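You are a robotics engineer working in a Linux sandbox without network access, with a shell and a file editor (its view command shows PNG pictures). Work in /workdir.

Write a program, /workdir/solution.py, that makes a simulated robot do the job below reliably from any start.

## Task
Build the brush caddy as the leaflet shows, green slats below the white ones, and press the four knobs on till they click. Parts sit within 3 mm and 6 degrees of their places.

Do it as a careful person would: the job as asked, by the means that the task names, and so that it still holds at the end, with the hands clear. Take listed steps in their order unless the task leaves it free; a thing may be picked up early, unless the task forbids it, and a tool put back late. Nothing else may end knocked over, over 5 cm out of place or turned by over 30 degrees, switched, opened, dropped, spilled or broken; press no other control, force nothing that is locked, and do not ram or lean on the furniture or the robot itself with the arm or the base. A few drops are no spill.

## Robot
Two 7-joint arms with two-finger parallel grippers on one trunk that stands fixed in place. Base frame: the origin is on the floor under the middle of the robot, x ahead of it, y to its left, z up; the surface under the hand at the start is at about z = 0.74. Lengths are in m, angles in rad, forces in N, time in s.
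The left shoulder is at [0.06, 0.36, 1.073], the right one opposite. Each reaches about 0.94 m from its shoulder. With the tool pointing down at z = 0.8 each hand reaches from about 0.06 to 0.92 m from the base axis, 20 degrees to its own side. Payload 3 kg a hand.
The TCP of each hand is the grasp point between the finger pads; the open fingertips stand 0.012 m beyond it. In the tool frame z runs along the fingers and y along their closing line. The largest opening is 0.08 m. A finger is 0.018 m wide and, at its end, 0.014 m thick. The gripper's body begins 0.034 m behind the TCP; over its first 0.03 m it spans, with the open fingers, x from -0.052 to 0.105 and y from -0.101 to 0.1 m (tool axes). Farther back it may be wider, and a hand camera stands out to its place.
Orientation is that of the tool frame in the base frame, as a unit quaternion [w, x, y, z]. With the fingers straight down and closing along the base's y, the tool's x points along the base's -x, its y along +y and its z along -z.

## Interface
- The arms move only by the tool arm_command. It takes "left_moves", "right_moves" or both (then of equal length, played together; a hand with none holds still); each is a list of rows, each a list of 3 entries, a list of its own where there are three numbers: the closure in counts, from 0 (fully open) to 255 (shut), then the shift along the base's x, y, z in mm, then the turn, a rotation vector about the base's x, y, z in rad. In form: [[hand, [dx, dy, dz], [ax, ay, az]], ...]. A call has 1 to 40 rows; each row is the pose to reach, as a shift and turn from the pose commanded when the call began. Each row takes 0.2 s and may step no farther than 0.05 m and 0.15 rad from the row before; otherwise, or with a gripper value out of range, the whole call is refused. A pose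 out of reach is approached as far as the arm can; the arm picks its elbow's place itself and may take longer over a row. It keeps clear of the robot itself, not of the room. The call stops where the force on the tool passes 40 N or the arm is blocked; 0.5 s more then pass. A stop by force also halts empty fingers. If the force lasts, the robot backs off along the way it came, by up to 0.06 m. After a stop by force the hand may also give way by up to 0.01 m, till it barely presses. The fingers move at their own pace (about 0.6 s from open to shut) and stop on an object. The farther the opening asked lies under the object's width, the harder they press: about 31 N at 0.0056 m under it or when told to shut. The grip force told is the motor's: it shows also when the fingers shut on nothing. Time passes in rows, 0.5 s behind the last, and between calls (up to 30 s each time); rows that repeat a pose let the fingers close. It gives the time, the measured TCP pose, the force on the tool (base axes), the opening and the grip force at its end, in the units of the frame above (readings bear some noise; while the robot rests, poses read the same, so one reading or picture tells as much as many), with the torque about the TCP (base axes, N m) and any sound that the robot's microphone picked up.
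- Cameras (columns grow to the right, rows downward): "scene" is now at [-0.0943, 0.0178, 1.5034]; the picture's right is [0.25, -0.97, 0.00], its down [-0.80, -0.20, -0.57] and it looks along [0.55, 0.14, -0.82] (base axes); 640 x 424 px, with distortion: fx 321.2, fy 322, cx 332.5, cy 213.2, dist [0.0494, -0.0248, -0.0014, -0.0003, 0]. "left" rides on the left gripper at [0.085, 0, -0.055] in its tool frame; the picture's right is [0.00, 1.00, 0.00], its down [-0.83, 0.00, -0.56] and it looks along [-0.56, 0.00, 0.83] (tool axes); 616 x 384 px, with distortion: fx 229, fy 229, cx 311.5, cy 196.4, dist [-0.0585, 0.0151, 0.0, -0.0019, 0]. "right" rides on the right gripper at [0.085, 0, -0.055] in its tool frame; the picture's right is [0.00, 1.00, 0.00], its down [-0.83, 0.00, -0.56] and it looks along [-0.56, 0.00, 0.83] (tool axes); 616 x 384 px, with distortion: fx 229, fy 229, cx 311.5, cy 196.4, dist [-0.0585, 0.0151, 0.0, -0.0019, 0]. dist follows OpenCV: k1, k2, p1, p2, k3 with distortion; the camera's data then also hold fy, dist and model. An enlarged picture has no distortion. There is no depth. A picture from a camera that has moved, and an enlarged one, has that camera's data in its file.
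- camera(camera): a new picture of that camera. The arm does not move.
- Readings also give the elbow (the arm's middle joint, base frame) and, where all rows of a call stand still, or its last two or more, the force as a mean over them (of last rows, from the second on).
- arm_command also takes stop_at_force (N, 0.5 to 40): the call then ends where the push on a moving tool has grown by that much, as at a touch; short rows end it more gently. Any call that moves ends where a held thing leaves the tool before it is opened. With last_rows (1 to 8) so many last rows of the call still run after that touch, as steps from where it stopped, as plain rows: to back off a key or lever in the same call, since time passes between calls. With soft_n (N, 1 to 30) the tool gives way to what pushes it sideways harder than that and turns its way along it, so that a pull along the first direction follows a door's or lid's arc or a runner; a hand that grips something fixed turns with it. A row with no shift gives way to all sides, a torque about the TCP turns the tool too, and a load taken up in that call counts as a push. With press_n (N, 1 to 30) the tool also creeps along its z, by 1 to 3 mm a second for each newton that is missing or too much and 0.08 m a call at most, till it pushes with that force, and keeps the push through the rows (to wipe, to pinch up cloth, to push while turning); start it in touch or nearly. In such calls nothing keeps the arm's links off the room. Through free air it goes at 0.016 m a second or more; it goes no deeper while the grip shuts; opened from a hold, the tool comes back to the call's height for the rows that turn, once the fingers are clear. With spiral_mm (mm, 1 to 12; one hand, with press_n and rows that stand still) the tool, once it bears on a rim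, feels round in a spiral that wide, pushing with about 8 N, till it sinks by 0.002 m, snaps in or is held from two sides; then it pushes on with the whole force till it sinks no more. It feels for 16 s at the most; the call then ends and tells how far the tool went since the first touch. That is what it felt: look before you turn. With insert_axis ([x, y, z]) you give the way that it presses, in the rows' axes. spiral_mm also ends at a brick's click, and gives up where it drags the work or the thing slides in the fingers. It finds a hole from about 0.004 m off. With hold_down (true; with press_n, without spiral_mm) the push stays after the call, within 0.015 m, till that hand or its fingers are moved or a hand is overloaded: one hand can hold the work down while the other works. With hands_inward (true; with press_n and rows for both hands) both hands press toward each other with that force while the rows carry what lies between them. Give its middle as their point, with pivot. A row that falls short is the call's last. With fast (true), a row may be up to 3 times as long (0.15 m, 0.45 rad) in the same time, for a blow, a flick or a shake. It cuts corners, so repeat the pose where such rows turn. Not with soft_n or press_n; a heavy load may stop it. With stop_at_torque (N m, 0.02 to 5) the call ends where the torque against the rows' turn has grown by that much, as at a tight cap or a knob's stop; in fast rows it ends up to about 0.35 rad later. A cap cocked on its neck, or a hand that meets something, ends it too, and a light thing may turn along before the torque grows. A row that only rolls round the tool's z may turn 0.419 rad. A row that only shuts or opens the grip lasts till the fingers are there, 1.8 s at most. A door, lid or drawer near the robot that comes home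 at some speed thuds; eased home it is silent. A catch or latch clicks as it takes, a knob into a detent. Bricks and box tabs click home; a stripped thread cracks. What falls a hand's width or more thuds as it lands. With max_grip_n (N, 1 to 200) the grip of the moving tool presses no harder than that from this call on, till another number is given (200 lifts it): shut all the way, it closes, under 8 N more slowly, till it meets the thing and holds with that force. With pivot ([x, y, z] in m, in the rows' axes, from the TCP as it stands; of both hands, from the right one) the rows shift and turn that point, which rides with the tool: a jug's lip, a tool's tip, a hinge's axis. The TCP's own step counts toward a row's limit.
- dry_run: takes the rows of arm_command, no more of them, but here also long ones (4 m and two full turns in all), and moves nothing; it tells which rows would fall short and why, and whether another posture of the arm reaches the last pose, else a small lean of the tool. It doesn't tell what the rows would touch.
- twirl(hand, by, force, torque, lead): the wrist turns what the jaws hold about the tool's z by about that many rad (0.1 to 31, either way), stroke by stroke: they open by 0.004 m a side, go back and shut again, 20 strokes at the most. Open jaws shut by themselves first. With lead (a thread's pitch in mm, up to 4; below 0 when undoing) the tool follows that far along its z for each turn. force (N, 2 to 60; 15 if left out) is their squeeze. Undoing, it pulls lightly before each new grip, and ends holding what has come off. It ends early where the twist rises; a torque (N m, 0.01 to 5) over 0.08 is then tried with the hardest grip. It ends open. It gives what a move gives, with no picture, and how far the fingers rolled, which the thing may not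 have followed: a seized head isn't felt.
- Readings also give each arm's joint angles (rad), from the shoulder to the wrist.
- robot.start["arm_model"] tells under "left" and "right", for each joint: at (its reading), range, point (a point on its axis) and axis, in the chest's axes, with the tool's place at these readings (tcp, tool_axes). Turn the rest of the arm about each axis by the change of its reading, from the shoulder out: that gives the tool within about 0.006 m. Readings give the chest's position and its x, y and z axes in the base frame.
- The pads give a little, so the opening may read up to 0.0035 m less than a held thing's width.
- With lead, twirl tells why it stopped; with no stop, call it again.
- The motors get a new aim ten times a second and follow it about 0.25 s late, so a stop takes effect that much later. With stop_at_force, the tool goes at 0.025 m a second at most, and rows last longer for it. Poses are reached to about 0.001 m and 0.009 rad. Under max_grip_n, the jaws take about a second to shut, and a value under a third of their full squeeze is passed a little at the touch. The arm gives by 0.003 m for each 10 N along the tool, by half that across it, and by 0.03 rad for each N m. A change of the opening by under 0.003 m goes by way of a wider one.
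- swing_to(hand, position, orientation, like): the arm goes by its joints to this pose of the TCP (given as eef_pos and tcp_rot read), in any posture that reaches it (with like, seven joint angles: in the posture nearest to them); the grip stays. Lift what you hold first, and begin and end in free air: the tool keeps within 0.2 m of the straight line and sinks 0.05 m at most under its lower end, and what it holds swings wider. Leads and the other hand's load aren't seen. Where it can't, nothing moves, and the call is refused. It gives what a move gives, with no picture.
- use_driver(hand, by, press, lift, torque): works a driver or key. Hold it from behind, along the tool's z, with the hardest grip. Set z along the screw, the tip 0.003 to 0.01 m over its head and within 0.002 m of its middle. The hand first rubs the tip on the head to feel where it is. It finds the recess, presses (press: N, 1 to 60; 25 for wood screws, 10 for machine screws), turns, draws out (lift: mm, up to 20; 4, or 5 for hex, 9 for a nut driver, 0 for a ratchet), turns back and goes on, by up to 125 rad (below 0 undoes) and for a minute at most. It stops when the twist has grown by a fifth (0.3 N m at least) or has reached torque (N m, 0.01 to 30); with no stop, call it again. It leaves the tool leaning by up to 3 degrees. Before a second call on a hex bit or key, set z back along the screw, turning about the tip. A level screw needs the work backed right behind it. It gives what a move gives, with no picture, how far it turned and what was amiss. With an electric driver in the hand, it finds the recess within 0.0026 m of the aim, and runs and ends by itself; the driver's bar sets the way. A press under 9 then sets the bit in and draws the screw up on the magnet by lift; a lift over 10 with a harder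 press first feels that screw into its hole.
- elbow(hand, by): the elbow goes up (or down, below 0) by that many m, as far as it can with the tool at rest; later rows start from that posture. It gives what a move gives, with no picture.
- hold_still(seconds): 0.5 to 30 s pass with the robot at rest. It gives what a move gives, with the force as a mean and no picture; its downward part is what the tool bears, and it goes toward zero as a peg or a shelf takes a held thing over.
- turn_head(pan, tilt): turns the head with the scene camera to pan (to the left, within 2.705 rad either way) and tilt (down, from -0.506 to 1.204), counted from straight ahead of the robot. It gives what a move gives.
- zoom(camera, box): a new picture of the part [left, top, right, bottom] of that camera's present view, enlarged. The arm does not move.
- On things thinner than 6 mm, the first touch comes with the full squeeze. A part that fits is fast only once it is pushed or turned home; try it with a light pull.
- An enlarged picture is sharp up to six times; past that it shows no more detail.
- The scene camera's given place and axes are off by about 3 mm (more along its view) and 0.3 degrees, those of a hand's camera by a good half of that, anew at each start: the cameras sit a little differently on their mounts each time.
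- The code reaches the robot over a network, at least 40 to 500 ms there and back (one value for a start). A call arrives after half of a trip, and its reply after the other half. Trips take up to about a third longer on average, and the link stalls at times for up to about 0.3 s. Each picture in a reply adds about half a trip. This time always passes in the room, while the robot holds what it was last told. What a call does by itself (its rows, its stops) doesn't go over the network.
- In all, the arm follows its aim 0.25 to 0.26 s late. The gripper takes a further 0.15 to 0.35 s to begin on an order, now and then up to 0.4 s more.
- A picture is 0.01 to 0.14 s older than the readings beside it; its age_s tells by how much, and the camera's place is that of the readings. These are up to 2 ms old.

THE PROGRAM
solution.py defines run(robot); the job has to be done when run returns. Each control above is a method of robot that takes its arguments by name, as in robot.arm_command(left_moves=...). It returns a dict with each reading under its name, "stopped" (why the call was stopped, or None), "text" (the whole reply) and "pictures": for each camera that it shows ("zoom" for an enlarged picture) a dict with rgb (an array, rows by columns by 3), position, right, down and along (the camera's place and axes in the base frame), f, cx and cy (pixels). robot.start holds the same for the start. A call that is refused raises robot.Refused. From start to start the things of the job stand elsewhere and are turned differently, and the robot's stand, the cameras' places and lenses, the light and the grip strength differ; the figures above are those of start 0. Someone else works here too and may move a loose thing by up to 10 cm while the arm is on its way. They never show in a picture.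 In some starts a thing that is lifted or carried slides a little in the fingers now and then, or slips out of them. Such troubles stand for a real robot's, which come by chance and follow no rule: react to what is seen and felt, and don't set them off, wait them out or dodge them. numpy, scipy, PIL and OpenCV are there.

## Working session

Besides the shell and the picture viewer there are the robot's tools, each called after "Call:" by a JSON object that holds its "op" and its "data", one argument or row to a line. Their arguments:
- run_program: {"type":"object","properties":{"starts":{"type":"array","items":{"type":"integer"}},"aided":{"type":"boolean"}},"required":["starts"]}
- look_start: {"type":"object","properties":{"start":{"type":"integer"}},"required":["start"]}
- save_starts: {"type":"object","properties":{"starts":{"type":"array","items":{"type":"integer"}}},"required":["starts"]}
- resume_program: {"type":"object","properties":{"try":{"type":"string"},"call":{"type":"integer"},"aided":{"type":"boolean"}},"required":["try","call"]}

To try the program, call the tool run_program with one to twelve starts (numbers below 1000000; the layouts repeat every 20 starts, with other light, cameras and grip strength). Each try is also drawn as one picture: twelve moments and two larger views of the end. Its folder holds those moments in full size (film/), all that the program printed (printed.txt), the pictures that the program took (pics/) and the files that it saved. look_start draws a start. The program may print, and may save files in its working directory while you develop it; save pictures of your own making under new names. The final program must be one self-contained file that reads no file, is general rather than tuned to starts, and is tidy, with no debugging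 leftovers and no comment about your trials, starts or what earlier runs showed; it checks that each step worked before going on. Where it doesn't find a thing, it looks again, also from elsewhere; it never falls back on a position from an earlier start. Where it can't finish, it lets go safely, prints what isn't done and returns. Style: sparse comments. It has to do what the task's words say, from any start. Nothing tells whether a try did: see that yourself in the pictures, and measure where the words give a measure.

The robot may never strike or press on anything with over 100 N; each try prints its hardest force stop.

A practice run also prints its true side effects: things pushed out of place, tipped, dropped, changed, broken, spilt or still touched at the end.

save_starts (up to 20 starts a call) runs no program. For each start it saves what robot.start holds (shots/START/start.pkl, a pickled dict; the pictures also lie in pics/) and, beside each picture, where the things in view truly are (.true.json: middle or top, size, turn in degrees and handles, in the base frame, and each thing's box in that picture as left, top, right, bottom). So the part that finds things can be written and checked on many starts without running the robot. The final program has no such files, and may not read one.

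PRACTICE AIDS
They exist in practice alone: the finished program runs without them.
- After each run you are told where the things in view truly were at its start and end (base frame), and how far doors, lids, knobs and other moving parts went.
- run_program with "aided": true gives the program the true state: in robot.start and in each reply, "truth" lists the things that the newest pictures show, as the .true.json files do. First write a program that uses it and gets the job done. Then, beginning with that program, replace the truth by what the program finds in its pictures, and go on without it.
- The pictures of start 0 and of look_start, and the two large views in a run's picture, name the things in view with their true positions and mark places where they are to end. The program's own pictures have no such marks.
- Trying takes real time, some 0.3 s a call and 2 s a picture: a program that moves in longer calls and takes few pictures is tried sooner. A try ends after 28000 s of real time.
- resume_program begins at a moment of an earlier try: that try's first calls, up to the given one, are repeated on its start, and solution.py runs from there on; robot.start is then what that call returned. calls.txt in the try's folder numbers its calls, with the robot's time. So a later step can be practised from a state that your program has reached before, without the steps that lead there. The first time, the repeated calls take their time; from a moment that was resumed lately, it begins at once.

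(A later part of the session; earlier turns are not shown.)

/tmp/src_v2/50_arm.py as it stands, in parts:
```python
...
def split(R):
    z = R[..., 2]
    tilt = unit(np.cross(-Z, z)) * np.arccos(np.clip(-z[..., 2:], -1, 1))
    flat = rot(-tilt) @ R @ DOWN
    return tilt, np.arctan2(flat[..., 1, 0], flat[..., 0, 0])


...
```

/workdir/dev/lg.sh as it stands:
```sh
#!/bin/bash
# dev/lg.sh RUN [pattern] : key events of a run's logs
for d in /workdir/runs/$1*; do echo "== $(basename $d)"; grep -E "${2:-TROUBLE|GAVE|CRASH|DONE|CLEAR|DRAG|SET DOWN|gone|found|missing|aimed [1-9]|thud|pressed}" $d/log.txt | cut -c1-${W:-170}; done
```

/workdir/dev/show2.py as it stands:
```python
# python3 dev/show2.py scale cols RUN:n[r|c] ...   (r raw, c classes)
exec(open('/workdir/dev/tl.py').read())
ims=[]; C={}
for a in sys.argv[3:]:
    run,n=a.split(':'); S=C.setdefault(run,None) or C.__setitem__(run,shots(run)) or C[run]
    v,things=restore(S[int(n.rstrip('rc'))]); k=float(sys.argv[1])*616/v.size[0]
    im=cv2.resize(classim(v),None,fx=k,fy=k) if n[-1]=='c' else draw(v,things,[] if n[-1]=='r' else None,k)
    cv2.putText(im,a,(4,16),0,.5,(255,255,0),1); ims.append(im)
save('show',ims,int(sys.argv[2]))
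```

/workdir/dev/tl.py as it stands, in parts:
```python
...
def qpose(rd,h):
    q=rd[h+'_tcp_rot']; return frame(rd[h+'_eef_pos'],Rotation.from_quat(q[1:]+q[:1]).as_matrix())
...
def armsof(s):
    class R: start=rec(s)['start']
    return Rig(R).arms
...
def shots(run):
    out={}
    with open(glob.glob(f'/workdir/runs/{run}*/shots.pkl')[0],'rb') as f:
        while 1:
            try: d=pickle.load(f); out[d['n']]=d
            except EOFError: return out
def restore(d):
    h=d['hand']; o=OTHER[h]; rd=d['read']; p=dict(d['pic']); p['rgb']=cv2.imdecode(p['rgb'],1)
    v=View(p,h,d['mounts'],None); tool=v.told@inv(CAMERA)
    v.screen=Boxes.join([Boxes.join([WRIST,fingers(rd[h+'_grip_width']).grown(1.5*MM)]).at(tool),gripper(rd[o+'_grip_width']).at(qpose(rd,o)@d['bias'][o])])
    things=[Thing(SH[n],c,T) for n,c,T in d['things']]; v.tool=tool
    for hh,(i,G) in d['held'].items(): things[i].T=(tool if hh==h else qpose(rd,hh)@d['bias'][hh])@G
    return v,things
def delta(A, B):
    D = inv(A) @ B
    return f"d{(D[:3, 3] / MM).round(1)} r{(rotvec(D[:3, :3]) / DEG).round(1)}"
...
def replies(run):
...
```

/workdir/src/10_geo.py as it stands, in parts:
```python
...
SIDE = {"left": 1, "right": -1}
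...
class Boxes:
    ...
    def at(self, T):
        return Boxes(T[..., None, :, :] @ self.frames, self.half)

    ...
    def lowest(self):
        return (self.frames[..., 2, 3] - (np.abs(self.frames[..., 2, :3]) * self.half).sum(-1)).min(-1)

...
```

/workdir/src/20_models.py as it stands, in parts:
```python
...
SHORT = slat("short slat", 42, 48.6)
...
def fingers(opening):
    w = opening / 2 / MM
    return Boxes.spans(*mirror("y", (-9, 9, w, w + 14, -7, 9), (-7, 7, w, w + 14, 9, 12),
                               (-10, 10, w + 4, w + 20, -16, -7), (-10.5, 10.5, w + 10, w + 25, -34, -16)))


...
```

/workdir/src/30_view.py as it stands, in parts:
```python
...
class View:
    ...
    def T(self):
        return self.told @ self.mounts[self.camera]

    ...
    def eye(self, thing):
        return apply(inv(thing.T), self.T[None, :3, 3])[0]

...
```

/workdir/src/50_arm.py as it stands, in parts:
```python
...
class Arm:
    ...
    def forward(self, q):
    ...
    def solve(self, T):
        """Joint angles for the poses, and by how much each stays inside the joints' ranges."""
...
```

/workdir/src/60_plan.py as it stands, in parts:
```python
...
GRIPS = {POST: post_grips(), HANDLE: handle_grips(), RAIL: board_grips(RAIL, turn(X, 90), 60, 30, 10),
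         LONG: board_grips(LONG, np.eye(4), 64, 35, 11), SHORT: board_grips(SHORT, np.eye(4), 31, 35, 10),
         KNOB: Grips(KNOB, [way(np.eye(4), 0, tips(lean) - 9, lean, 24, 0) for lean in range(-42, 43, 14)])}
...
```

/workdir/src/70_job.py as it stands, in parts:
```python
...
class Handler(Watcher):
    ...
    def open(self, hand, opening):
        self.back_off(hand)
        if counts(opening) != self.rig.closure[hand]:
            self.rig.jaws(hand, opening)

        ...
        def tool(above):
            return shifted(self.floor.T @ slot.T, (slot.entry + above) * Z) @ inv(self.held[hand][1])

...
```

View /workdir/pics/show.png

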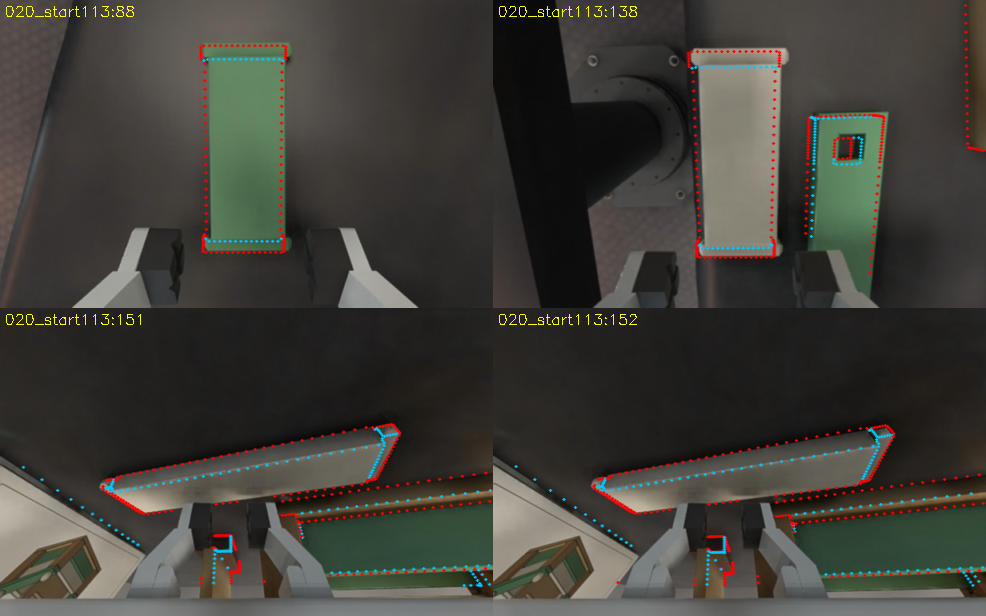

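```bash
cd /workdir && grep -A22 -E "^#(363|578) " runs/020_start113/replies.txt | grep -E "^#|eef_pos|topped|row|force" | cut -c1-260;  grep -A18 -E "^#(362|577) " runs/020_start113/replies.txt | head -5; grep -E "^ +31[45]" runs/020_start111/log.txt | grep swing_to | cut -c200-500; grep -A22 -E "^#(148|149) " runs/020_start111/replies.txt | grep -E "^#|left_eef_pos|topped|row|left_grip" | cut -c1-260
```

```text
#363 arm_command {'right_moves': 12, 'soft_n': 30, 'stop_at_force': 6}
left_eef_pos: [0.2799, 0.56, 1.1201]
left_wrist_force: [0.6, 0.8, 0.7]
left_gripper_force: 0.0
right_eef_pos: [0.3661, -0.4194, 0.7556]
right_wrist_force: [0.7, -0.5, -0.5]
right_gripper_force: 0.1
#578 arm_command {'left_moves': 12, 'soft_n': 30, 'stop_at_force': 6}
left_eef_pos: [0.2759, 0.0277, 0.7664]
left_wrist_force: [-0.8, -0.7, 0.6]
left_gripper_force: 0.1
right_eef_pos: [0.2803, -0.5598, 1.12]
right_wrist_force: [-0.2, 0.0, -0.4]
right_gripper_force: 0.1
#362 zoom {'camera': 'right', 'box': [139, 93, 487, 310]}
1.70 times; it has an f, cx and cy of its own
#363 arm_command {'right_moves': 12, 'soft_n': 30, 'stop_at_force': 6}
clock: 631.8
left_eef_pos: [0.2799, 0.56, 1.1201]
819783557047352e-06, 2.1863973223398476, -6.447268818797338e-05, 1.1245882511888188, -1.328335675274702]} ft hand): the held thing left the tool; the commanded pose is no | None []
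#148 arm_command {'left_moves': 7, 'soft_n': 30, 'stop_at_force': 12}
left_eef_pos: [0.3427, -0.3118, 0.8489]
left_grip_width: 0.0
left_gripper_force: 34.1
#149 swing_to {'hand': 'left', 'position': [0.45, 0.05, 1.1], 'orientation': [0.0, 0.8414709848078964, 0.5403023058681398, 0.0], 'like': [0.6719090982188823, -0.16921061717341085, 1.819783557047352e-06, 2.1863973223398476, -6.447268818797338e-05, 1.12458825118
left_eef_pos: [0.3426, -0.3118, 0.8486]
left_grip_width: 0.0
left_gripper_force: 33.6
stopped (left hand): the held thing left the tool; the commanded pose is now the measured one
#150 swing_to {'hand': 'left', 'position': [0.45, 0.05, 1.1], 'orientation': [0.0, 0.8414709848078964, 0.5403023058681398, 0.0], 'like': [0.6719090982188823, -0.16921061717341085, 1.819783557047352e-06, 2.1863973223398476, -6.447268818797338e-05, 1.12458825118
```

```bash
cd /workdir && grep -E "calibrated" runs/020_start1*/log.txt runs/019*/log.txt | cut -c1-200; cat > dev/t20.py <<'E'
exec(open('/workdir/dev/tl.py').read())
np.set_printoptions(precision=4)
S=shots('020_start113')
for n,k in ((88,254),(138,253)):
    d=S[n]; v,things=restore(d); h=d['hand']
    t=min((t for t in things if t.shape is SHORT),key=lambda t:np.linalg.norm((t.T-v.tool)[:2,3]))
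    print(t.T, '\nbias',delta(np.eye(4),d['bias'][h]), 'tool',v.tool[:3,3], d['read'][h+'_eef_pos'])
    G=t.T@GRIPS[SHORT].T[k]; print(G, fingers(0.042).at(G).lowest())
E
python3 dev/t20.py; grep -A24 -E "^#(363|578) " runs/020_start113/replies.txt | grep -E "topped" | cut -c1-400
```

```text
runs/020_start105/log.txt:  102.6 c52 p16 calibrated [True, True, True, True, True, True, True, True] d[ 1.1  0.7 -2.9] r[ 0.1 -0.1 -0.2] d[ 0.4 -0.5  1.2] r[0.2 0.1 0. ]
runs/020_start107/log.txt:   91.0 c52 p16 calibrated [True, True, True, True, True, True, True, True] d[-1.2  1.7 -2.9] r[ 0.4 -0.   0. ] d[0.7 0.6 0.6] r[ 0.1 -0.1  0. ]
runs/020_start108/log.txt:   89.7 c52 p16 calibrated [True, True, True, True, True, True, True, True] d[ 0.4  4.1 -1. ] r[ 0.1 -0.1  0. ] d[ 1.5  2.4 -1. ] r[ 0.   0.2 -0.1]
runs/020_start109/log.txt:   92.2 c51 p16 calibrated [True, True, True, True, True, True, True, True] d[0.9 0.2 1.3] r[0.2 0.  0.1] d[ 0.1 -0.6 -1.2] r[0.1 0.1 0.1]
runs/020_start110/log.txt:   94.0 c51 p16 calibrated [True, True, True, True, True, True, True, True] d[ 1.1  1.  -3.7] r[ 0.1  0.2 -0.1] d[-0.2 -1.4 -2.4] r[-0.1 -0.2  0.1]
runs/020_start111/log.txt:  105.9 c52 p16 calibrated [True, True, True, True, True, True, True, True] d[ 1.1  0.7 -1.2] r[ 0.2 -0.  -0. ] d[-0.4  1.  -0.9] r[-0.1  0.  -0.1]
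runs/020_start112/log.txt:   89.5 c52 p16 calibrated [True, True, True, True, True, True, True, True] d[1.6 2.1 0.9] r[ 0.3 -0.2 -0.2] d[0.7 0.4 1.7] r[-0.1  0.1  0.2]
runs/020_start113/log.txt:   87.5 c52 p16 calibrated [True, True, True, True, True, True, True, True] d[ 1.7  1.9 -3.6] r[ 0.1 -0.1  0.2] d[ 0.1  1.3 -2.8] r[ 0.  0. -0.]
runs/019_start100/log.txt:   94.6 c52 p16 calibrated [True, True, True, True, True, True, True, True] d[ 0.4  1.1 -0.8] r[ 0.2  0.  -0.1] d[-0.8 -1.1 -2.7] r[ 0.1  0.  -0.1]
runs/019_start101/log.txt:  102.7 c52 p16 calibrated [True, True, True, True, True, True, True, True] d[ 0.3  0.3 -0.3] r[ 0.2 -0.1  0.1] d[ 0.9  2.2 -0.5] r[ 0.   0.1 -0.1]
runs/019_start102/log.txt:   86.1 c52 p16 calibrated [True, True, True, True, True, True, True, True] d[-0.6  1.7 -2.9] r[ 0.2 -0.1 -0. ] d[-2.4  1.4 -2.2] r[0.1 0.3 0. ]
runs/019_start103/log.txt:   86.9 c52 p16 calibrated [True, True, True, True, True, True, True, True] d[-1.7  0.5 -4.2] r[-0.1  0.2  0. ] d[ 0.9  0.4 -2.6] r[0.1 0.1 0. ]
runs/019_start104/log.txt:   92.1 c51 p16 calibrated [True, True, True, True, True, True, True, True] d[ 0.7 -0.1 -3.5] r[ 0.1 -0.2  0. ] d[ 2.3 -0.2  1.8] r[ 0.  -0.1  0.3]
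runs/019_start106/log.txt:  110.2 c51 p16 calibrated [True, True, True, True, True, True, True, True] d[ 0.3  0.9 -0.7] r[ 0.2 -0.1  0.1] d[-0.4  0.6 -2.2] r[ 0.  -0.1  0.1]
[[ 0.2957  0.     -0.9553  0.3553]
 [-0.9553  0.     -0.2957 -0.3929]
 [ 0.      1.      0.      0.746 ]
 [ 0.      0.      0.      1.    ]] 
bias d[-0.1 -0.5 -0.3] r[ 0.1  0.  -0.1] tool [ 0.3646 -0.4235  0.8014] [0.3645, -0.4227, 0.8009]
[[-0.2561  0.9553 -0.1479  0.3645]
 [ 0.8273  0.2957  0.4776 -0.4225]
 [ 0.5    -0.     -0.866   0.7557]
 [ 0.      0.      0.      1.    ]] 0.7418000086261533
[[-0.0197  0.     -0.9998  0.2727]
 [-0.9998  0.      0.0197  0.0588]
 [ 0.      1.      0.      0.746 ]
 [ 0.      0.      0.      1.    ]] 
bias d[ 0.8 -0.7  0.6] r[-0.  -0.1  0.1] tool [0.2717 0.0287 0.7996] [0.2721, 0.0278, 0.8006]
[[ 0.0185  0.9998  0.0067  0.2721]
 [ 0.9395 -0.0197  0.342   0.0278]
 [ 0.342  -0.     -0.9397  0.7555]
 [ 0.      0.      0.      1.    ]] 0.7417999944108881
stopped in row 12 (right hand): the force on the tool passed its limit at 40 N (the readings are from after the stop); the commanded pose is now the measured one
stopped in row 11 (left hand): the force on the tool changed by as much as was asked; the commanded pose now lies on the row's line, as far along as the tool got
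```

```bash
cd /workdir && grep -B22 -m1 "right hand has no free way" runs/020_start107/log.txt | cut -c1-190; python3 dev/show2.py 0.8 2 020_start107:111 020_start107:112 020_start107:113 020_start107:114 && echo ok
```

```text
  818.2 c467 p107   aimed 0 d[-0.1 -0.6  0.4] r[-0.   0.3 -0.2]
  822.4 c469 p107    > arm_command {'soft_n': 30, 'stop_at_force': 4} row 11 (left hand): the force on the tool changed by as much as  | None [[-0.3, 0.0, 1.3]]
  825.6 c469 p107   down 0.07 of 0.00 [-0.3  0.   1.3] [-0.01 -0.04 -0.02] 
  830.3 c473 p108   caddy d[0.1 0.1 0. ] r[-0.  0.  0.] 0.80 0.89
  830.3 c473 p108   seated d[ 0.1 -0.4  0.3] r[ 0.  -0.   0.2] 0.98
  830.3 c473 p108 PLAN white short slat [ 0.73 -0.31  0.75] 10.13 ['r209', 'l168']
  832.6 c474 p108   swing left [0.64 0.16 0.91] off 2.26 0.00 dq 0.05
  835.4 c475 p108   swing left [0.28 0.56 1.12] off 1.47 0.38 dq 0.02
  840.3 c477 p108   swing right [ 0.73 -0.29  0.84] off 0.87 0.30 dq 0.02
  841.3 c478 p108   swing right [ 0.73 -0.29  0.8 ] off 0.68 0.20 dq 0.02
  842.4 c480 p109   spot white short slat 0.79 0.84 d[ 0.1  0.  -0.7] r[-0.  -0.2  0. ]
  846.7 c483 p110   spot white short slat 0.79 0.44 d[ 0.2  0.  -0.2] r[-0.   0.1  0. ]
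  848.1 c484 p110   closed 34.30 [-0.6 -1.   0.5] d[-0.6  1.  -0.2] r[-0.  -0.1  0.2]
  850.1 c485 p110  ON (9.7, ['r0', 'l403'], array([-92.,   0.,  75.]))
  850.1 c485 p110   meeting [0.3] [0.34 0.   0.9 ]
  852.2 c486 p110   swing right [ 0.73 -0.28  0.91] off 0.90 0.20 dq 0.01
  852.2 c486 p110   REFUSED right [ 0.36 -0.01  0.89]
  888.3 c491 p110   swing right [ 0.36 -0.01  0.89] off 1.58 0.25 dq 1.55
  892.0 c493 p110   swing left [0.36 0.06 0.94] off 1.08 0.39 dq 0.02
  893.1 c496 p112   held 2 d[ 0.6 -0.  -0.1] r[-0.   1.7  0. ] 0.66 0.85 SLID
  898.9 c500 p114   held 2 d[-0.4  0.   0.3] r[-0.  -0.2 -0. ] 0.82 0.82 
  904.4 c502 p114   closed 11.30 [0.3 0.6 0.1] d[ 0.3 -0.6 -0.3] r[-0.1  0.1 -0.1]
  908.3 c504 p114 TROUBLE the right hand has no free way
ok
```

View /workdir/pics/show.png

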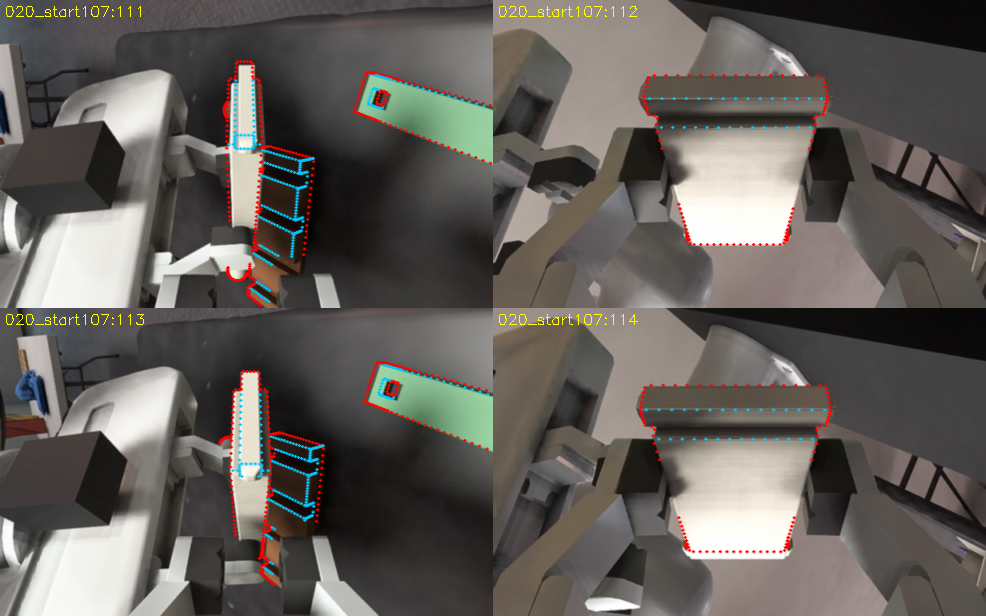

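```bash
cd /workdir && cat dev/sim.py | head -70; grep -A16 -E "^#(486|491|504) " runs/020_start107/replies.txt | grep -E "^#|joint|eef_pos" | cut -c1-250; grep -c REFUSED runs/0{19,20}*/log.txt
```

```text
# kinematic dry run of the executive: python3 dev/sim.py S..  (S = 40..59); no pictures, no contacts
import sys,glob,pickle,time,traceback
exec(open('/workdir/dev/tl.py').read()); exec(compile(open('/workdir/src/70_job.py').read(),'70_job','exec'))
LOG=[]
def note(*a): LOG.append(f"{BOT.t:7.1f} "+' '.join(f'{x:.2f}' if isinstance(x,float) else str(x) for x in a))
class Bot:
    class Refused(Exception): pass
    def __init__(s,start):
        s.start=start; s.t=0; s.r=dict(start); s.want={}; s.arms=None
    def put(s,h,T,q=None):
        if q is None: q=s.arms[h].solve(T[None])[0][0]
        x,y,z,w=Rotation.from_matrix(T[:3,:3]).as_quat(); s.r.update({h+'_eef_pos':T[:3,3].copy(),h+'_tcp_rot':[w,x,y,z],h+'_joint angles':q})
    def reply(s,dt,stopped=None,**k): s.t+=dt+0.3; return dict(s.r,stopped=stopped,clock=s.t,heard=k.get('heard',''))
    def hold_still(s,seconds): return s.reply(seconds+0.5)
    def swing_to(s,hand,position,orientation,like):
        dq=np.abs(np.array(like)-s.r[hand+'_joint angles']).max()
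        s.put(hand,frame(position,Rotation.from_quat(orientation[1:]+orientation[:1]).as_matrix()),np.array(like)); return s.reply(0.6+1.6*dq)
    def arm_command(s,**k):
        h=next(x for x in HANDS if x+'_moves' in k); rows=k[h+'_moves']; c,d,a=rows[-1]; T=qpose(s.r,h); stopped=None; heard=''
        assert len(rows)<=40
        d=np.array(d)*MM; caller=[f.name for f in traceback.extract_stack()]
        if k.get('stop_at_force')==3 and 'insert' not in caller: d[2]+=3.5*MM; stopped='touch'
        if 'insert' in caller:
            if k.get('stop_at_force') in (8,22): d*=0; heard='snap'
        s.put(h,frame(T[:3,3]+d,rot(np.array(a))@T[:3,:3]))
        if s.arms[h].solve(qpose(s.r,h)[None])[1][0]<0: note('OUT OF REACH',caller[-5:])
        s.r[h+'_grip_width']=s.want[h] if c==255 else 0.08*(1-c/255)
        return s.reply(0.2*len(rows)+0.5,stopped,heard=heard)
class V: pass
Rig.picture=lambda self,hand,points=None:(self.settle(),setattr(BOT,'t',BOT.t+0.5),V())[2]
def best_fit(views,thing,things,axes,loose,tries): thing.T=tries[0][0]; return 0.9
def settle_on(views,thing,things,*a):
    if rng.random()<0.5 and not rack_of(thing,things) and thing.shape is not HANDLE: thing.T=shifted(thing.T,np.r_[rng.normal(0,0.3*MM,2),0])
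    return 0.9
refine=calibrate=lambda *a:None
support=lambda *a:(0.9,0.9)
class Scan:
    def __init__(s,v): pass
nearest=lambda v,P:[]
Watcher.register=lambda s,v:None
_close=Handler.close_on
def close_on(self,hand,thing,grip,width): BOT.want[hand]=width-0.5*MM; _close(self,hand,thing,grip,width)
Handler.close_on=close_on
_route=Mover.route
def route(self,hand,goal):
    t=time.time(); r=_route(self,hand,goal); ROUTES.append((time.time()-t,len(r) if r else 0))
    if not r:
        note('  noroute',hand,goal[:3,3],[f.name for f in traceback.extract_stack()][-4:-1]); global FAIL
        FAIL=(self.rig.read.copy(),[(t.shape.name,t.colour,t.T) for t in self.things],{h:(self.things.index(t),G) for h,(t,G) in self.held.items()},hand,goal)
        pickle.dump(FAIL,open(f'/tmp/fail{S}.pkl','wb'))
    return r
Mover.route=route
if __name__=='__main__':
  for arg in sys.argv[1:]:
    S=int(arg)%20+40; rng=np.random.default_rng(int(arg)); LOG.clear(); ROUTES=[]; BOT=Bot(rec(S)['start']); t0=time.time()
    def identify(views,wanted,known):
        if known: return []
        th=load(S)
        if int(arg)>=60:
            for t in th:
                if t.shape is not RACK and not rack_of(t,th) and t.shape not in (HANDLE,HOLDER): t.T=shifted(t.T,np.r_[rng.normal(0,1*MM,2),0])
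        return th
    job=Job(BOT); BOT.arms=job.arms
    try: job.build(); end='DONE'
    except Trouble as e: end='GAVE UP '+str(e)
    except Exception: end=traceback.format_exc()
    open(f'/tmp/sim{arg}.txt','w').write('\n'.join(LOG)); R=np.array(ROUTES); n=lambda w:sum(w in l for l in LOG)
    print(arg,end,f"t={BOT.t:.0f} cpu={time.time()-t0:.0f} routes {len(R)} max {R[:,0].max():.1f}s legs {R[:,1].mean():.1f} none {n('noroute')} trouble {n('TROUBLE')} meet {n('meeting')} drag {n('DRAG')} down {n('SET DOWN')} oor {n('OUT OF')}",flush=True)
#486 swing_to {'hand': 'right', 'position': [0.7288372736797215, -0.2849647182561788, 0.9136958054995329], 'orientation': [0.06531367841643528, 0.6371117527338964, 0.7659735757587525, -0.055742436073493364], 'like': [0.17038064243163079, 0.5505614085
left_eef_pos: [0.2801, 0.5598, 1.1202]
left_joint angles: [-0.717, -0.852, -0.017, 2.676, -0.012, 1.316, -0.724]
right_eef_pos: [0.7285, -0.2852, 0.914]
right_joint angles: [0.178, 0.548, -0.037, 1.712, -0.201, 0.887, 1.663]
#491 arm_command {'right_moves': 5}
left_eef_pos: [0.2801, 0.5601, 1.12]
left_joint angles: [-0.716, -0.852, -0.019, 2.676, -0.012, 1.316, -0.723]
right_eef_pos: [0.3595, -0.0127, 0.894]
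right_joint angles: [-0.86, 0.834, 1.382, 2.733, 0.003, 0.073, -2.204]
#504 arm_command {'right_moves': 10, 'soft_n': 30, 'stop_at_force': 12}
left_eef_pos: [0.343, 0.0142, 0.9071]
left_joint angles: [0.585, 0.031, 0.075, 2.615, 1.477, 0.864, -0.707]
right_eef_pos: [0.3685, -0.0478, 0.9281]
right_joint angles: [-1.115, 0.819, 1.552, 2.779, -0.031, 0.211, -2.182]
runs/019_start100/log.txt:2
runs/019_start101/log.txt:0
runs/019_start102/log.txt:0
runs/019_start103/log.txt:1
runs/019_start104/log.txt:2
runs/019_start106/log.txt:0
runs/020_start105/log.txt:0
runs/020_start107/log.txt:1
runs/020_start108/log.txt:2
runs/020_start109/log.txt:2
runs/020_start110/log.txt:0
runs/020_start111/log.txt:0
runs/020_start112/log.txt:0
runs/020_start113/log.txt:2
```

```bash
cd /workdir && grep -h -A1 REFUSED runs/0{19,20}*/log.txt | cut -c1-120 | grep -v "^--"; ls runs/020_start107; grep -i -m3 "refus" runs/020_start107/calls.txt | cut -c1-600; sed -n 484,489p runs/020_start107/calls.txt | cut -c1-420
```

```text
 1110.2 c585 p130   REFUSED right [0.28 0.38 0.81] it found no way there; nothing moved
 1120.7 c587 p130   swing right [0.28 0.38 0.81] off 2.05 0.45 dq 0.28
 1205.4 c644 p140   REFUSED right [0.3  0.33 0.8 ] it found no way there; nothing moved
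 1216.5 c646 p140   swing right [0.3  0.33 0.8 ] off 2.14 0.24 dq 0.34
  884.5 c520 p117   REFUSED right [0.32 0.24 0.9 ] it found no way there; nothing moved
  896.2 c522 p117   swing right [0.32 0.24 0.9 ] off 0.74 0.32 dq 0.26
  252.8 c135 p35   REFUSED left [ 0.26 -0.33  0.86] it found no way there; nothing moved
  261.8 c136 p35   swing left [ 0.26 -0.33  0.86] off 0.37 0.19 dq 0.59
  271.2 c143 p37   REFUSED left [ 0.26 -0.33  0.93] it found no way there; nothing moved
  276.5 c144 p37   swing left [ 0.26 -0.33  0.93] off 0.74 0.33 dq 0.65
  852.2 c486 p110   REFUSED right [ 0.36 -0.01  0.89]
  888.3 c491 p110   swing right [ 0.36 -0.01  0.89] off 1.58 0.25 dq 1.55
  258.5 c144 p37   REFUSED left [ 0.26 -0.27  0.86]
  265.5 c145 p37   swing left [ 0.26 -0.27  0.86] off 0.78 0.37 dq 0.27
  266.6 c147 p38   REFUSED left [ 0.26 -0.27  0.86]
  301.9 c152 p38   swing left [ 0.26 -0.27  0.86] off 2.03 0.50 dq 1.20
  323.4 c181 p46   REFUSED left [ 0.28 -0.37  0.86]
  334.9 c183 p46   swing left [ 0.28 -0.37  0.86] off 1.61 0.19 dq 0.42
  339.8 c186 p47   REFUSED left [ 0.28 -0.37  0.86]
  349.8 c188 p47   swing left [ 0.28 -0.37  0.86] off 0.89 0.21 dq 0.18
 1583.4 c939 p226   REFUSED right [0.31 0.26 0.88]
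 1593.8 c941 p226   swing right [0.31 0.26 0.88] off 1.07 0.63 dq 0.46
 1603.7 c949 p228   REFUSED right [0.31 0.27 0.85]
 1606.3 c950 p228   swing right [0.31 0.27 0.85] off 1.83 0.19 dq 0.18
calls.txt
film
film.png
log.txt
pics
printed.txt
replies.txt
shots.pkl
solution.py
484 848.1 s arm_command
485 850.1 s arm_command
486 852.2 s swing_to
487 860.9 s arm_command
488 869.5 s arm_command
489 878.1 s arm_command
```

```bash
cd /workdir && cat > dev/t21.py <<'E'
exec(open('/workdir/dev/tl.py').read())
import re
arms=armsof(40); ok=[]; bad=[]
for d in sorted(glob.glob('/workdir/runs/019*')+glob.glob('/workdir/runs/020*')):
    R=replies(d.split('/')[-1]); L=open(d+'/log.txt').read().split('\n')
    for r in R:
        if ' swing_to ' in r['head']:
            a=eval(r['head'].split('swing_to ')[1]); ok.append((a['hand'],np.array(a['like'])))
    for i,l in enumerate(L):
        if 'REFUSED' in l:
            h=l.split('REFUSED ')[1].split()[0]; c=int(L[i+1].split()[1][1:]); c0=int(l.split()[1][1:])
            q=arms[h].solve(qpose(R[c-1],h)[None])[0][0]; bad.append((h,q))
            k=c0-1
            while h+'_joint angles' not in R[k]: k-=1
            print(d[-3:],h,'goal',q,'got',np.array(R[c-1][h+'_joint angles']),'from',np.array(R[k][h+'_joint angles']))
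def feat(h,q):
    T,P,A=arms[h].forward(q[None]); w=P[0,4]; e=P[0,3]; s=-SIDE[h]
    return np.array([q[0],q[3],q[5],w[0],w[1]*s,w[2],np.linalg.norm(w-P[0,1])])
F=np.array([feat(*o) for o in ok]); print(len(F))
print('bad'); print(np.array([feat(*b) for b in bad]))
print('most across'); print(F[np.argsort(-F[:,0])[:14]])
print('most folded'); print(F[np.argsort(-F[:,1])[:8]]); print(arms['right'].range)
E
python3 dev/t21.py
```

```text
100 right goal [ 1.21  1.08  0.05  1.05  0.24  1.06 -1.85] got [ 1.05  1.1   0.31  1.06 -0.03  1.05 -1.74] from [ 0.64 -0.17  0.03  2.18  0.01  1.13 -1.33]
100 right goal [ 1.25  0.92 -0.    1.37 -0.    0.85 -3.49] got [ 1.01  0.96  0.32  1.36 -0.34  0.88 -3.32] from [ 1.18  1.18  0.07  0.76  0.17  1.35 -2.15]
103 right goal [ 1.21  0.73 -0.01  1.4  -0.11  1.33 -0.31] got [ 1.01  0.75  0.25  1.4  -0.29  1.36 -0.22] from [ 1.14  0.62  0.    1.89 -0.    0.63  1.16]
104 left goal [1.2  0.82 0.04 1.37 0.25 1.04 1.16] got [ 0.78  0.94  0.64  1.36 -0.3   1.04  1.44] from [ 0.63 -0.17  0.04  2.18  0.01  1.13  0.17]
104 left goal [1.21 0.73 0.04 1.35 0.24 1.13 1.18] got [ 0.75  0.86  0.68  1.35 -0.28  1.14  1.45] from [ 0.79  0.96  0.62  1.36 -0.29  1.02  1.43]
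107 right goal [ 0.7   0.06  0.01  2.59  1.51  0.72 -3.19] got [-0.86  0.83  1.38  2.73  0.    0.07 -2.2 ] from [ 0.18  0.55 -0.04  1.71 -0.2   0.89  1.66]
108 left goal [1.18 0.63 0.04 1.69 0.27 0.93 1.  ] got [0.95 0.66 0.3  1.7  0.07 0.9  1.12] from [ 0.64 -0.17  0.04  2.19  0.    1.13  0.17]
108 left goal [ 1.22  0.53  0.04  1.98  0.18  0.39 -3.63] got [ 0.33  0.88  0.98  1.91 -1.02  0.65 -2.88] from [0.95 0.65 0.3  1.7  0.07 0.9  1.12]
109 left goal [ 1.2   0.96  0.05  1.12  0.25  1.11 -1.82] got [ 0.94  1.02  0.46  1.12 -0.14  1.1  -1.65] from [ 0.96  0.35  0.04  2.05 -0.19  0.98 -0.46]
109 left goal [1.2  0.98 0.04 1.08 0.24 1.13 1.32] got [1.09 1.   0.23 1.08 0.07 1.12 1.39] from [ 0.63 -0.17  0.04  2.19  0.01  1.13  0.17]
113 right goal [ 1.21  0.67 -0.01  1.56 -0.05  1.07 -0.21] got [ 0.84  0.73  0.46  1.55 -0.39  1.11 -0.02] from [-0.08 -0.34 -0.01  2.35  0.    1.13 -0.59]
113 right goal [ 1.21  0.75 -0.01  1.49 -0.04  1.07 -0.22] got [ 1.07  0.76  0.17  1.49 -0.18  1.08 -0.14] from [ 1.18  0.84  0.02  1.53 -0.08  0.94 -0.19]
2627
bad
[[ 1.21  1.05  1.06  0.29  0.29  1.02  0.69]
 [ 1.25  1.37  0.85  0.27  0.25  1.01  0.65]
 [ 1.21  1.4   1.33  0.29  0.24  1.12  0.64]
 [ 1.2   1.37  1.04  0.28  0.25  1.07  0.65]
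 [ 1.21  1.35  1.13  0.28  0.25  1.14  0.65]
 [ 0.7   2.59  0.72  0.33 -0.13  1.08  0.36]
 [ 1.18  1.69  0.93  0.27  0.19  1.08  0.59]
 [ 1.22  1.98  0.39  0.22  0.14  1.04  0.52]
 [ 1.2   1.12  1.11  0.29  0.28  1.07  0.68]
 [ 1.2   1.08  1.13  0.29  0.28  1.07  0.69]
 [ 1.21  1.56  1.07  0.28  0.21  1.1   0.61]
 [ 1.21  1.49  1.07  0.29  0.23  1.07  0.63]]
most across
[[1.36 2.29 0.53 0.19 0.06 1.01 0.45]
 [1.34 2.31 0.6  0.19 0.06 1.05 0.44]
 [1.31 2.3  0.78 0.18 0.06 1.13 0.44]
 [1.3  2.45 0.9  0.17 0.02 1.14 0.4 ]
 [1.28 2.16 0.67 0.2  0.09 1.02 0.48]
 [1.28 2.17 0.75 0.2  0.09 1.06 0.48]
 [1.27 2.16 0.91 0.2  0.09 1.13 0.48]
 [1.25 1.83 1.23 0.24 0.16 1.16 0.56]
 [1.24 2.28 0.81 0.21 0.06 1.08 0.45]
 [1.24 2.44 0.65 0.21 0.01 1.03 0.4 ]
 [1.24 2.15 0.82 0.22 0.09 1.08 0.48]
 [1.24 2.32 0.67 0.21 0.05 1.02 0.43]
 [1.24 2.14 0.68 0.22 0.09 1.02 0.48]
 [1.23 2.33 0.83 0.21 0.05 1.09 0.43]]
most folded
[[ 0.8   2.97  0.79  0.21 -0.21  1.17  0.23]
 [ 0.87  2.97  0.95  0.2  -0.2   1.17  0.23]
 [ 0.53  2.94  0.49  0.28 -0.25  1.1   0.25]
 [-0.43  2.9   1.67  0.22 -0.44  1.25  0.26]
 [ 0.1   2.9   1.33  0.3  -0.35  1.15  0.26]
 [-0.04  2.9   1.24  0.31 -0.38  1.11  0.26]
 [-0.    2.9   0.71  0.31 -0.37  1.11  0.26]
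 [ 0.14  2.9   1.34  0.31 -0.33  1.11  0.26]]
[[-2.86  2.86]
 [-1.73  1.73]
 [-2.86  2.86]
 [ 0.1   3.04]
 [-2.86  2.86]
 [-0.58  3.12]
 [-3.65  2.08]]
```

```bash
cd /workdir && W=230 dev/lg.sh 020_start108 'INJECT|TROUBLE|GAVE|  found|doubtful' | sed -n 1,22p; cat dev/t19.py
```

```text
== 020_start108
   89.7 c52 p16   doubtful knob [ 0.28 -0.2   0.75] 0.57
   89.7 c52 p16   doubtful rack [0.41 0.36 0.75] 0.60
   89.7 c52 p16   doubtful knob [ 0.36 -0.19  0.75] 0.57
  107.1 c62 p19   found [array([ 0.28, -0.2 ,  0.75])] knob [ 0.28 -0.19  0.75] [0. 0. 1.] 0.58; knob [ 0.36 -0.19  0.75] [-0.  0.  1.] 0.77; rack [0.41 0.36 0.75] [-0. -0.  1.] 0.60;
  314.8 c161 p40 INJECT post [ 0.29 -0.25  0.91] hazard 0.00 4 14
  314.8 c161 p40 TROUBLE the post slipped out of the left hand
  365.2 c197 p51   found [array([ 0.29, -0.25,  0.91])] post [ 0.35 -0.26  0.76] [-1.   -0.01 -0.04] 0.60;
  674.1 c370 p87 INJECT green short slat [ 0.52 -0.1   0.9 ] hazard 0.00 11 24
  674.1 c370 p87 TROUBLE the green short slat slipped out of the left hand
  721.0 c406 p98   found [array([ 0.52, -0.1 ,  0.9 ])] green short slat [ 0.56 -0.13  0.75] [ 0.01  1.   -0.09] 0.76;
  825.3 c465 p110 INJECT white long slat [0.42 0.09 0.9 ] hazard 1.00 4 7
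  825.3 c465 p110 TROUBLE the white long slat slipped out of the right hand
  837.2 c473 p112 TROUBLE the left hand has no free way
  888.0 c509 p123   found [array([0.42, 0.09, 0.9 ])]
  911.6 c518 p126   found [array([0.37, 0.04, 0.74])]
  941.8 c529 p129   found [array([ 0.7 , -0.03,  0.74])]
  973.0 c539 p132   found [array([ 0.2 , -0.45,  0.74])]
  997.8 c548 p135   found [array([ 0.25, -0.12,  0.74])]
 1198.2 c649 p156 INJECT white short slat [ 0.47 -0.15  0.91] hazard 0.00 11 20
 1198.2 c649 p156 TROUBLE the white short slat slipped out of the right hand
 1245.4 c685 p167   found [array([0.42, 0.09, 0.9 ])] white short slat [ 0.44 -0.19  0.75] [-0.01  1.   -0.01] 0.71;
# hunt test: RUN shape colour n1,n2,.. [remove-nearest x,y]
exec(open('/workdir/dev/tl.py').read())
run,name,colour,ns=sys.argv[1:5]; S=shots(run); R=[restore(S[int(n)]) for n in ns.split(',')]
views=[r[0] for r in R]; things=R[-1][1]
t0=time.time(); L=Lines(views,colour,things); t1=time.time(); rods=L.rods(0.17); print(t1-t0,time.time()-t1,[len(l) for l in L.lines])
t0=time.time(); f=(hunt(views,SH[name],colour,things)+[None])[0]; print('hunt',time.time()-t0)
for t,start,e,s,c in DEBUG: print(t.centre().round(3),t.T[2,:3].round(2),f'{e:.2f} {s:.2f} {t.fit:.2f}',c,delta(start,t.T))
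ims=[]
for v,l in zip(views,L.lines):
    im=draw(v,things+([f] if f else []),[f] if f else [])
    cv2.polylines(im,l.round().astype(np.int32),False,(255,255,0),1)
    cv2.polylines(im,v.project(np.array(rods))[0].round().astype(np.int32),False,(255,0,255),1)
    ims.append(im)
save('show',ims,3)
```

```bash
cd /workdir && export OMP_NUM_THREADS=1; python3 dev/t19.py 020_start108 "long slat" white 121,122,123,124,125,126
```

```text
0.7297630310058594 0.9065234661102295 [36, 70, 33, 35, 60, 48]
hunt 2.7215888500213623
[0.38 0.09 0.75] [0.   0.92 0.4 ] 0.73 0.46 0.40 True d[-3.2 -1.4 -0.3] r[-1.2  0.1  0.1]
[0.38 0.09 0.75] [-0.   -0.92  0.4 ] 0.72 0.46 0.39 True d[ 1.3  2.2 -0.7] r[ 1.3 -0.4  0.3]
[0.38 0.09 0.75] [0.   0.92 0.4 ] 0.73 0.46 0.40 True d[-2.4 -1.1 -0.9] r[-1.  -0.1  0. ]
[0.38 0.09 0.75] [-0.01  0.92  0.39] 0.70 0.46 0.39 True d[-6.4  4.  -0.8] r[-20.9   0.3  -0.5]
[0.38 0.09 0.75] [0.   0.92 0.4 ] 0.72 0.46 0.39 True d[-3.2  0.4  0.3] r[-1.2  0.2 -1.4]
[0.38 0.09 0.75] [0.   0.92 0.4 ] 0.73 0.46 0.40 True d[0.8 0.4 0.3] r[-1.2  0.2 -1.4]
[0.38 0.09 0.75] [-0.   -0.92  0.4 ] 0.73 0.46 0.40 True d[ 5.3  2.2 -0.7] r[ 1.4 -0.4  0.3]
[0.38 0.09 0.75] [0.   0.92 0.39] 0.73 0.46 0.39 True d[ 1.2  1.4 -0.3] r[-20.7  -0.4  -0. ]
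[0.38 0.09 0.75] [0.   0.92 0.4 ] 0.73 0.46 0.40 True d[ 1.6 -1.1 -0.9] r[-1.  -0.1  0. ]
[0.38 0.09 0.75] [0.   0.92 0.4 ] 0.73 0.46 0.40 True d[ 1.8 -1.3 -0.7] r[-1.4  0.5  0.3]
```

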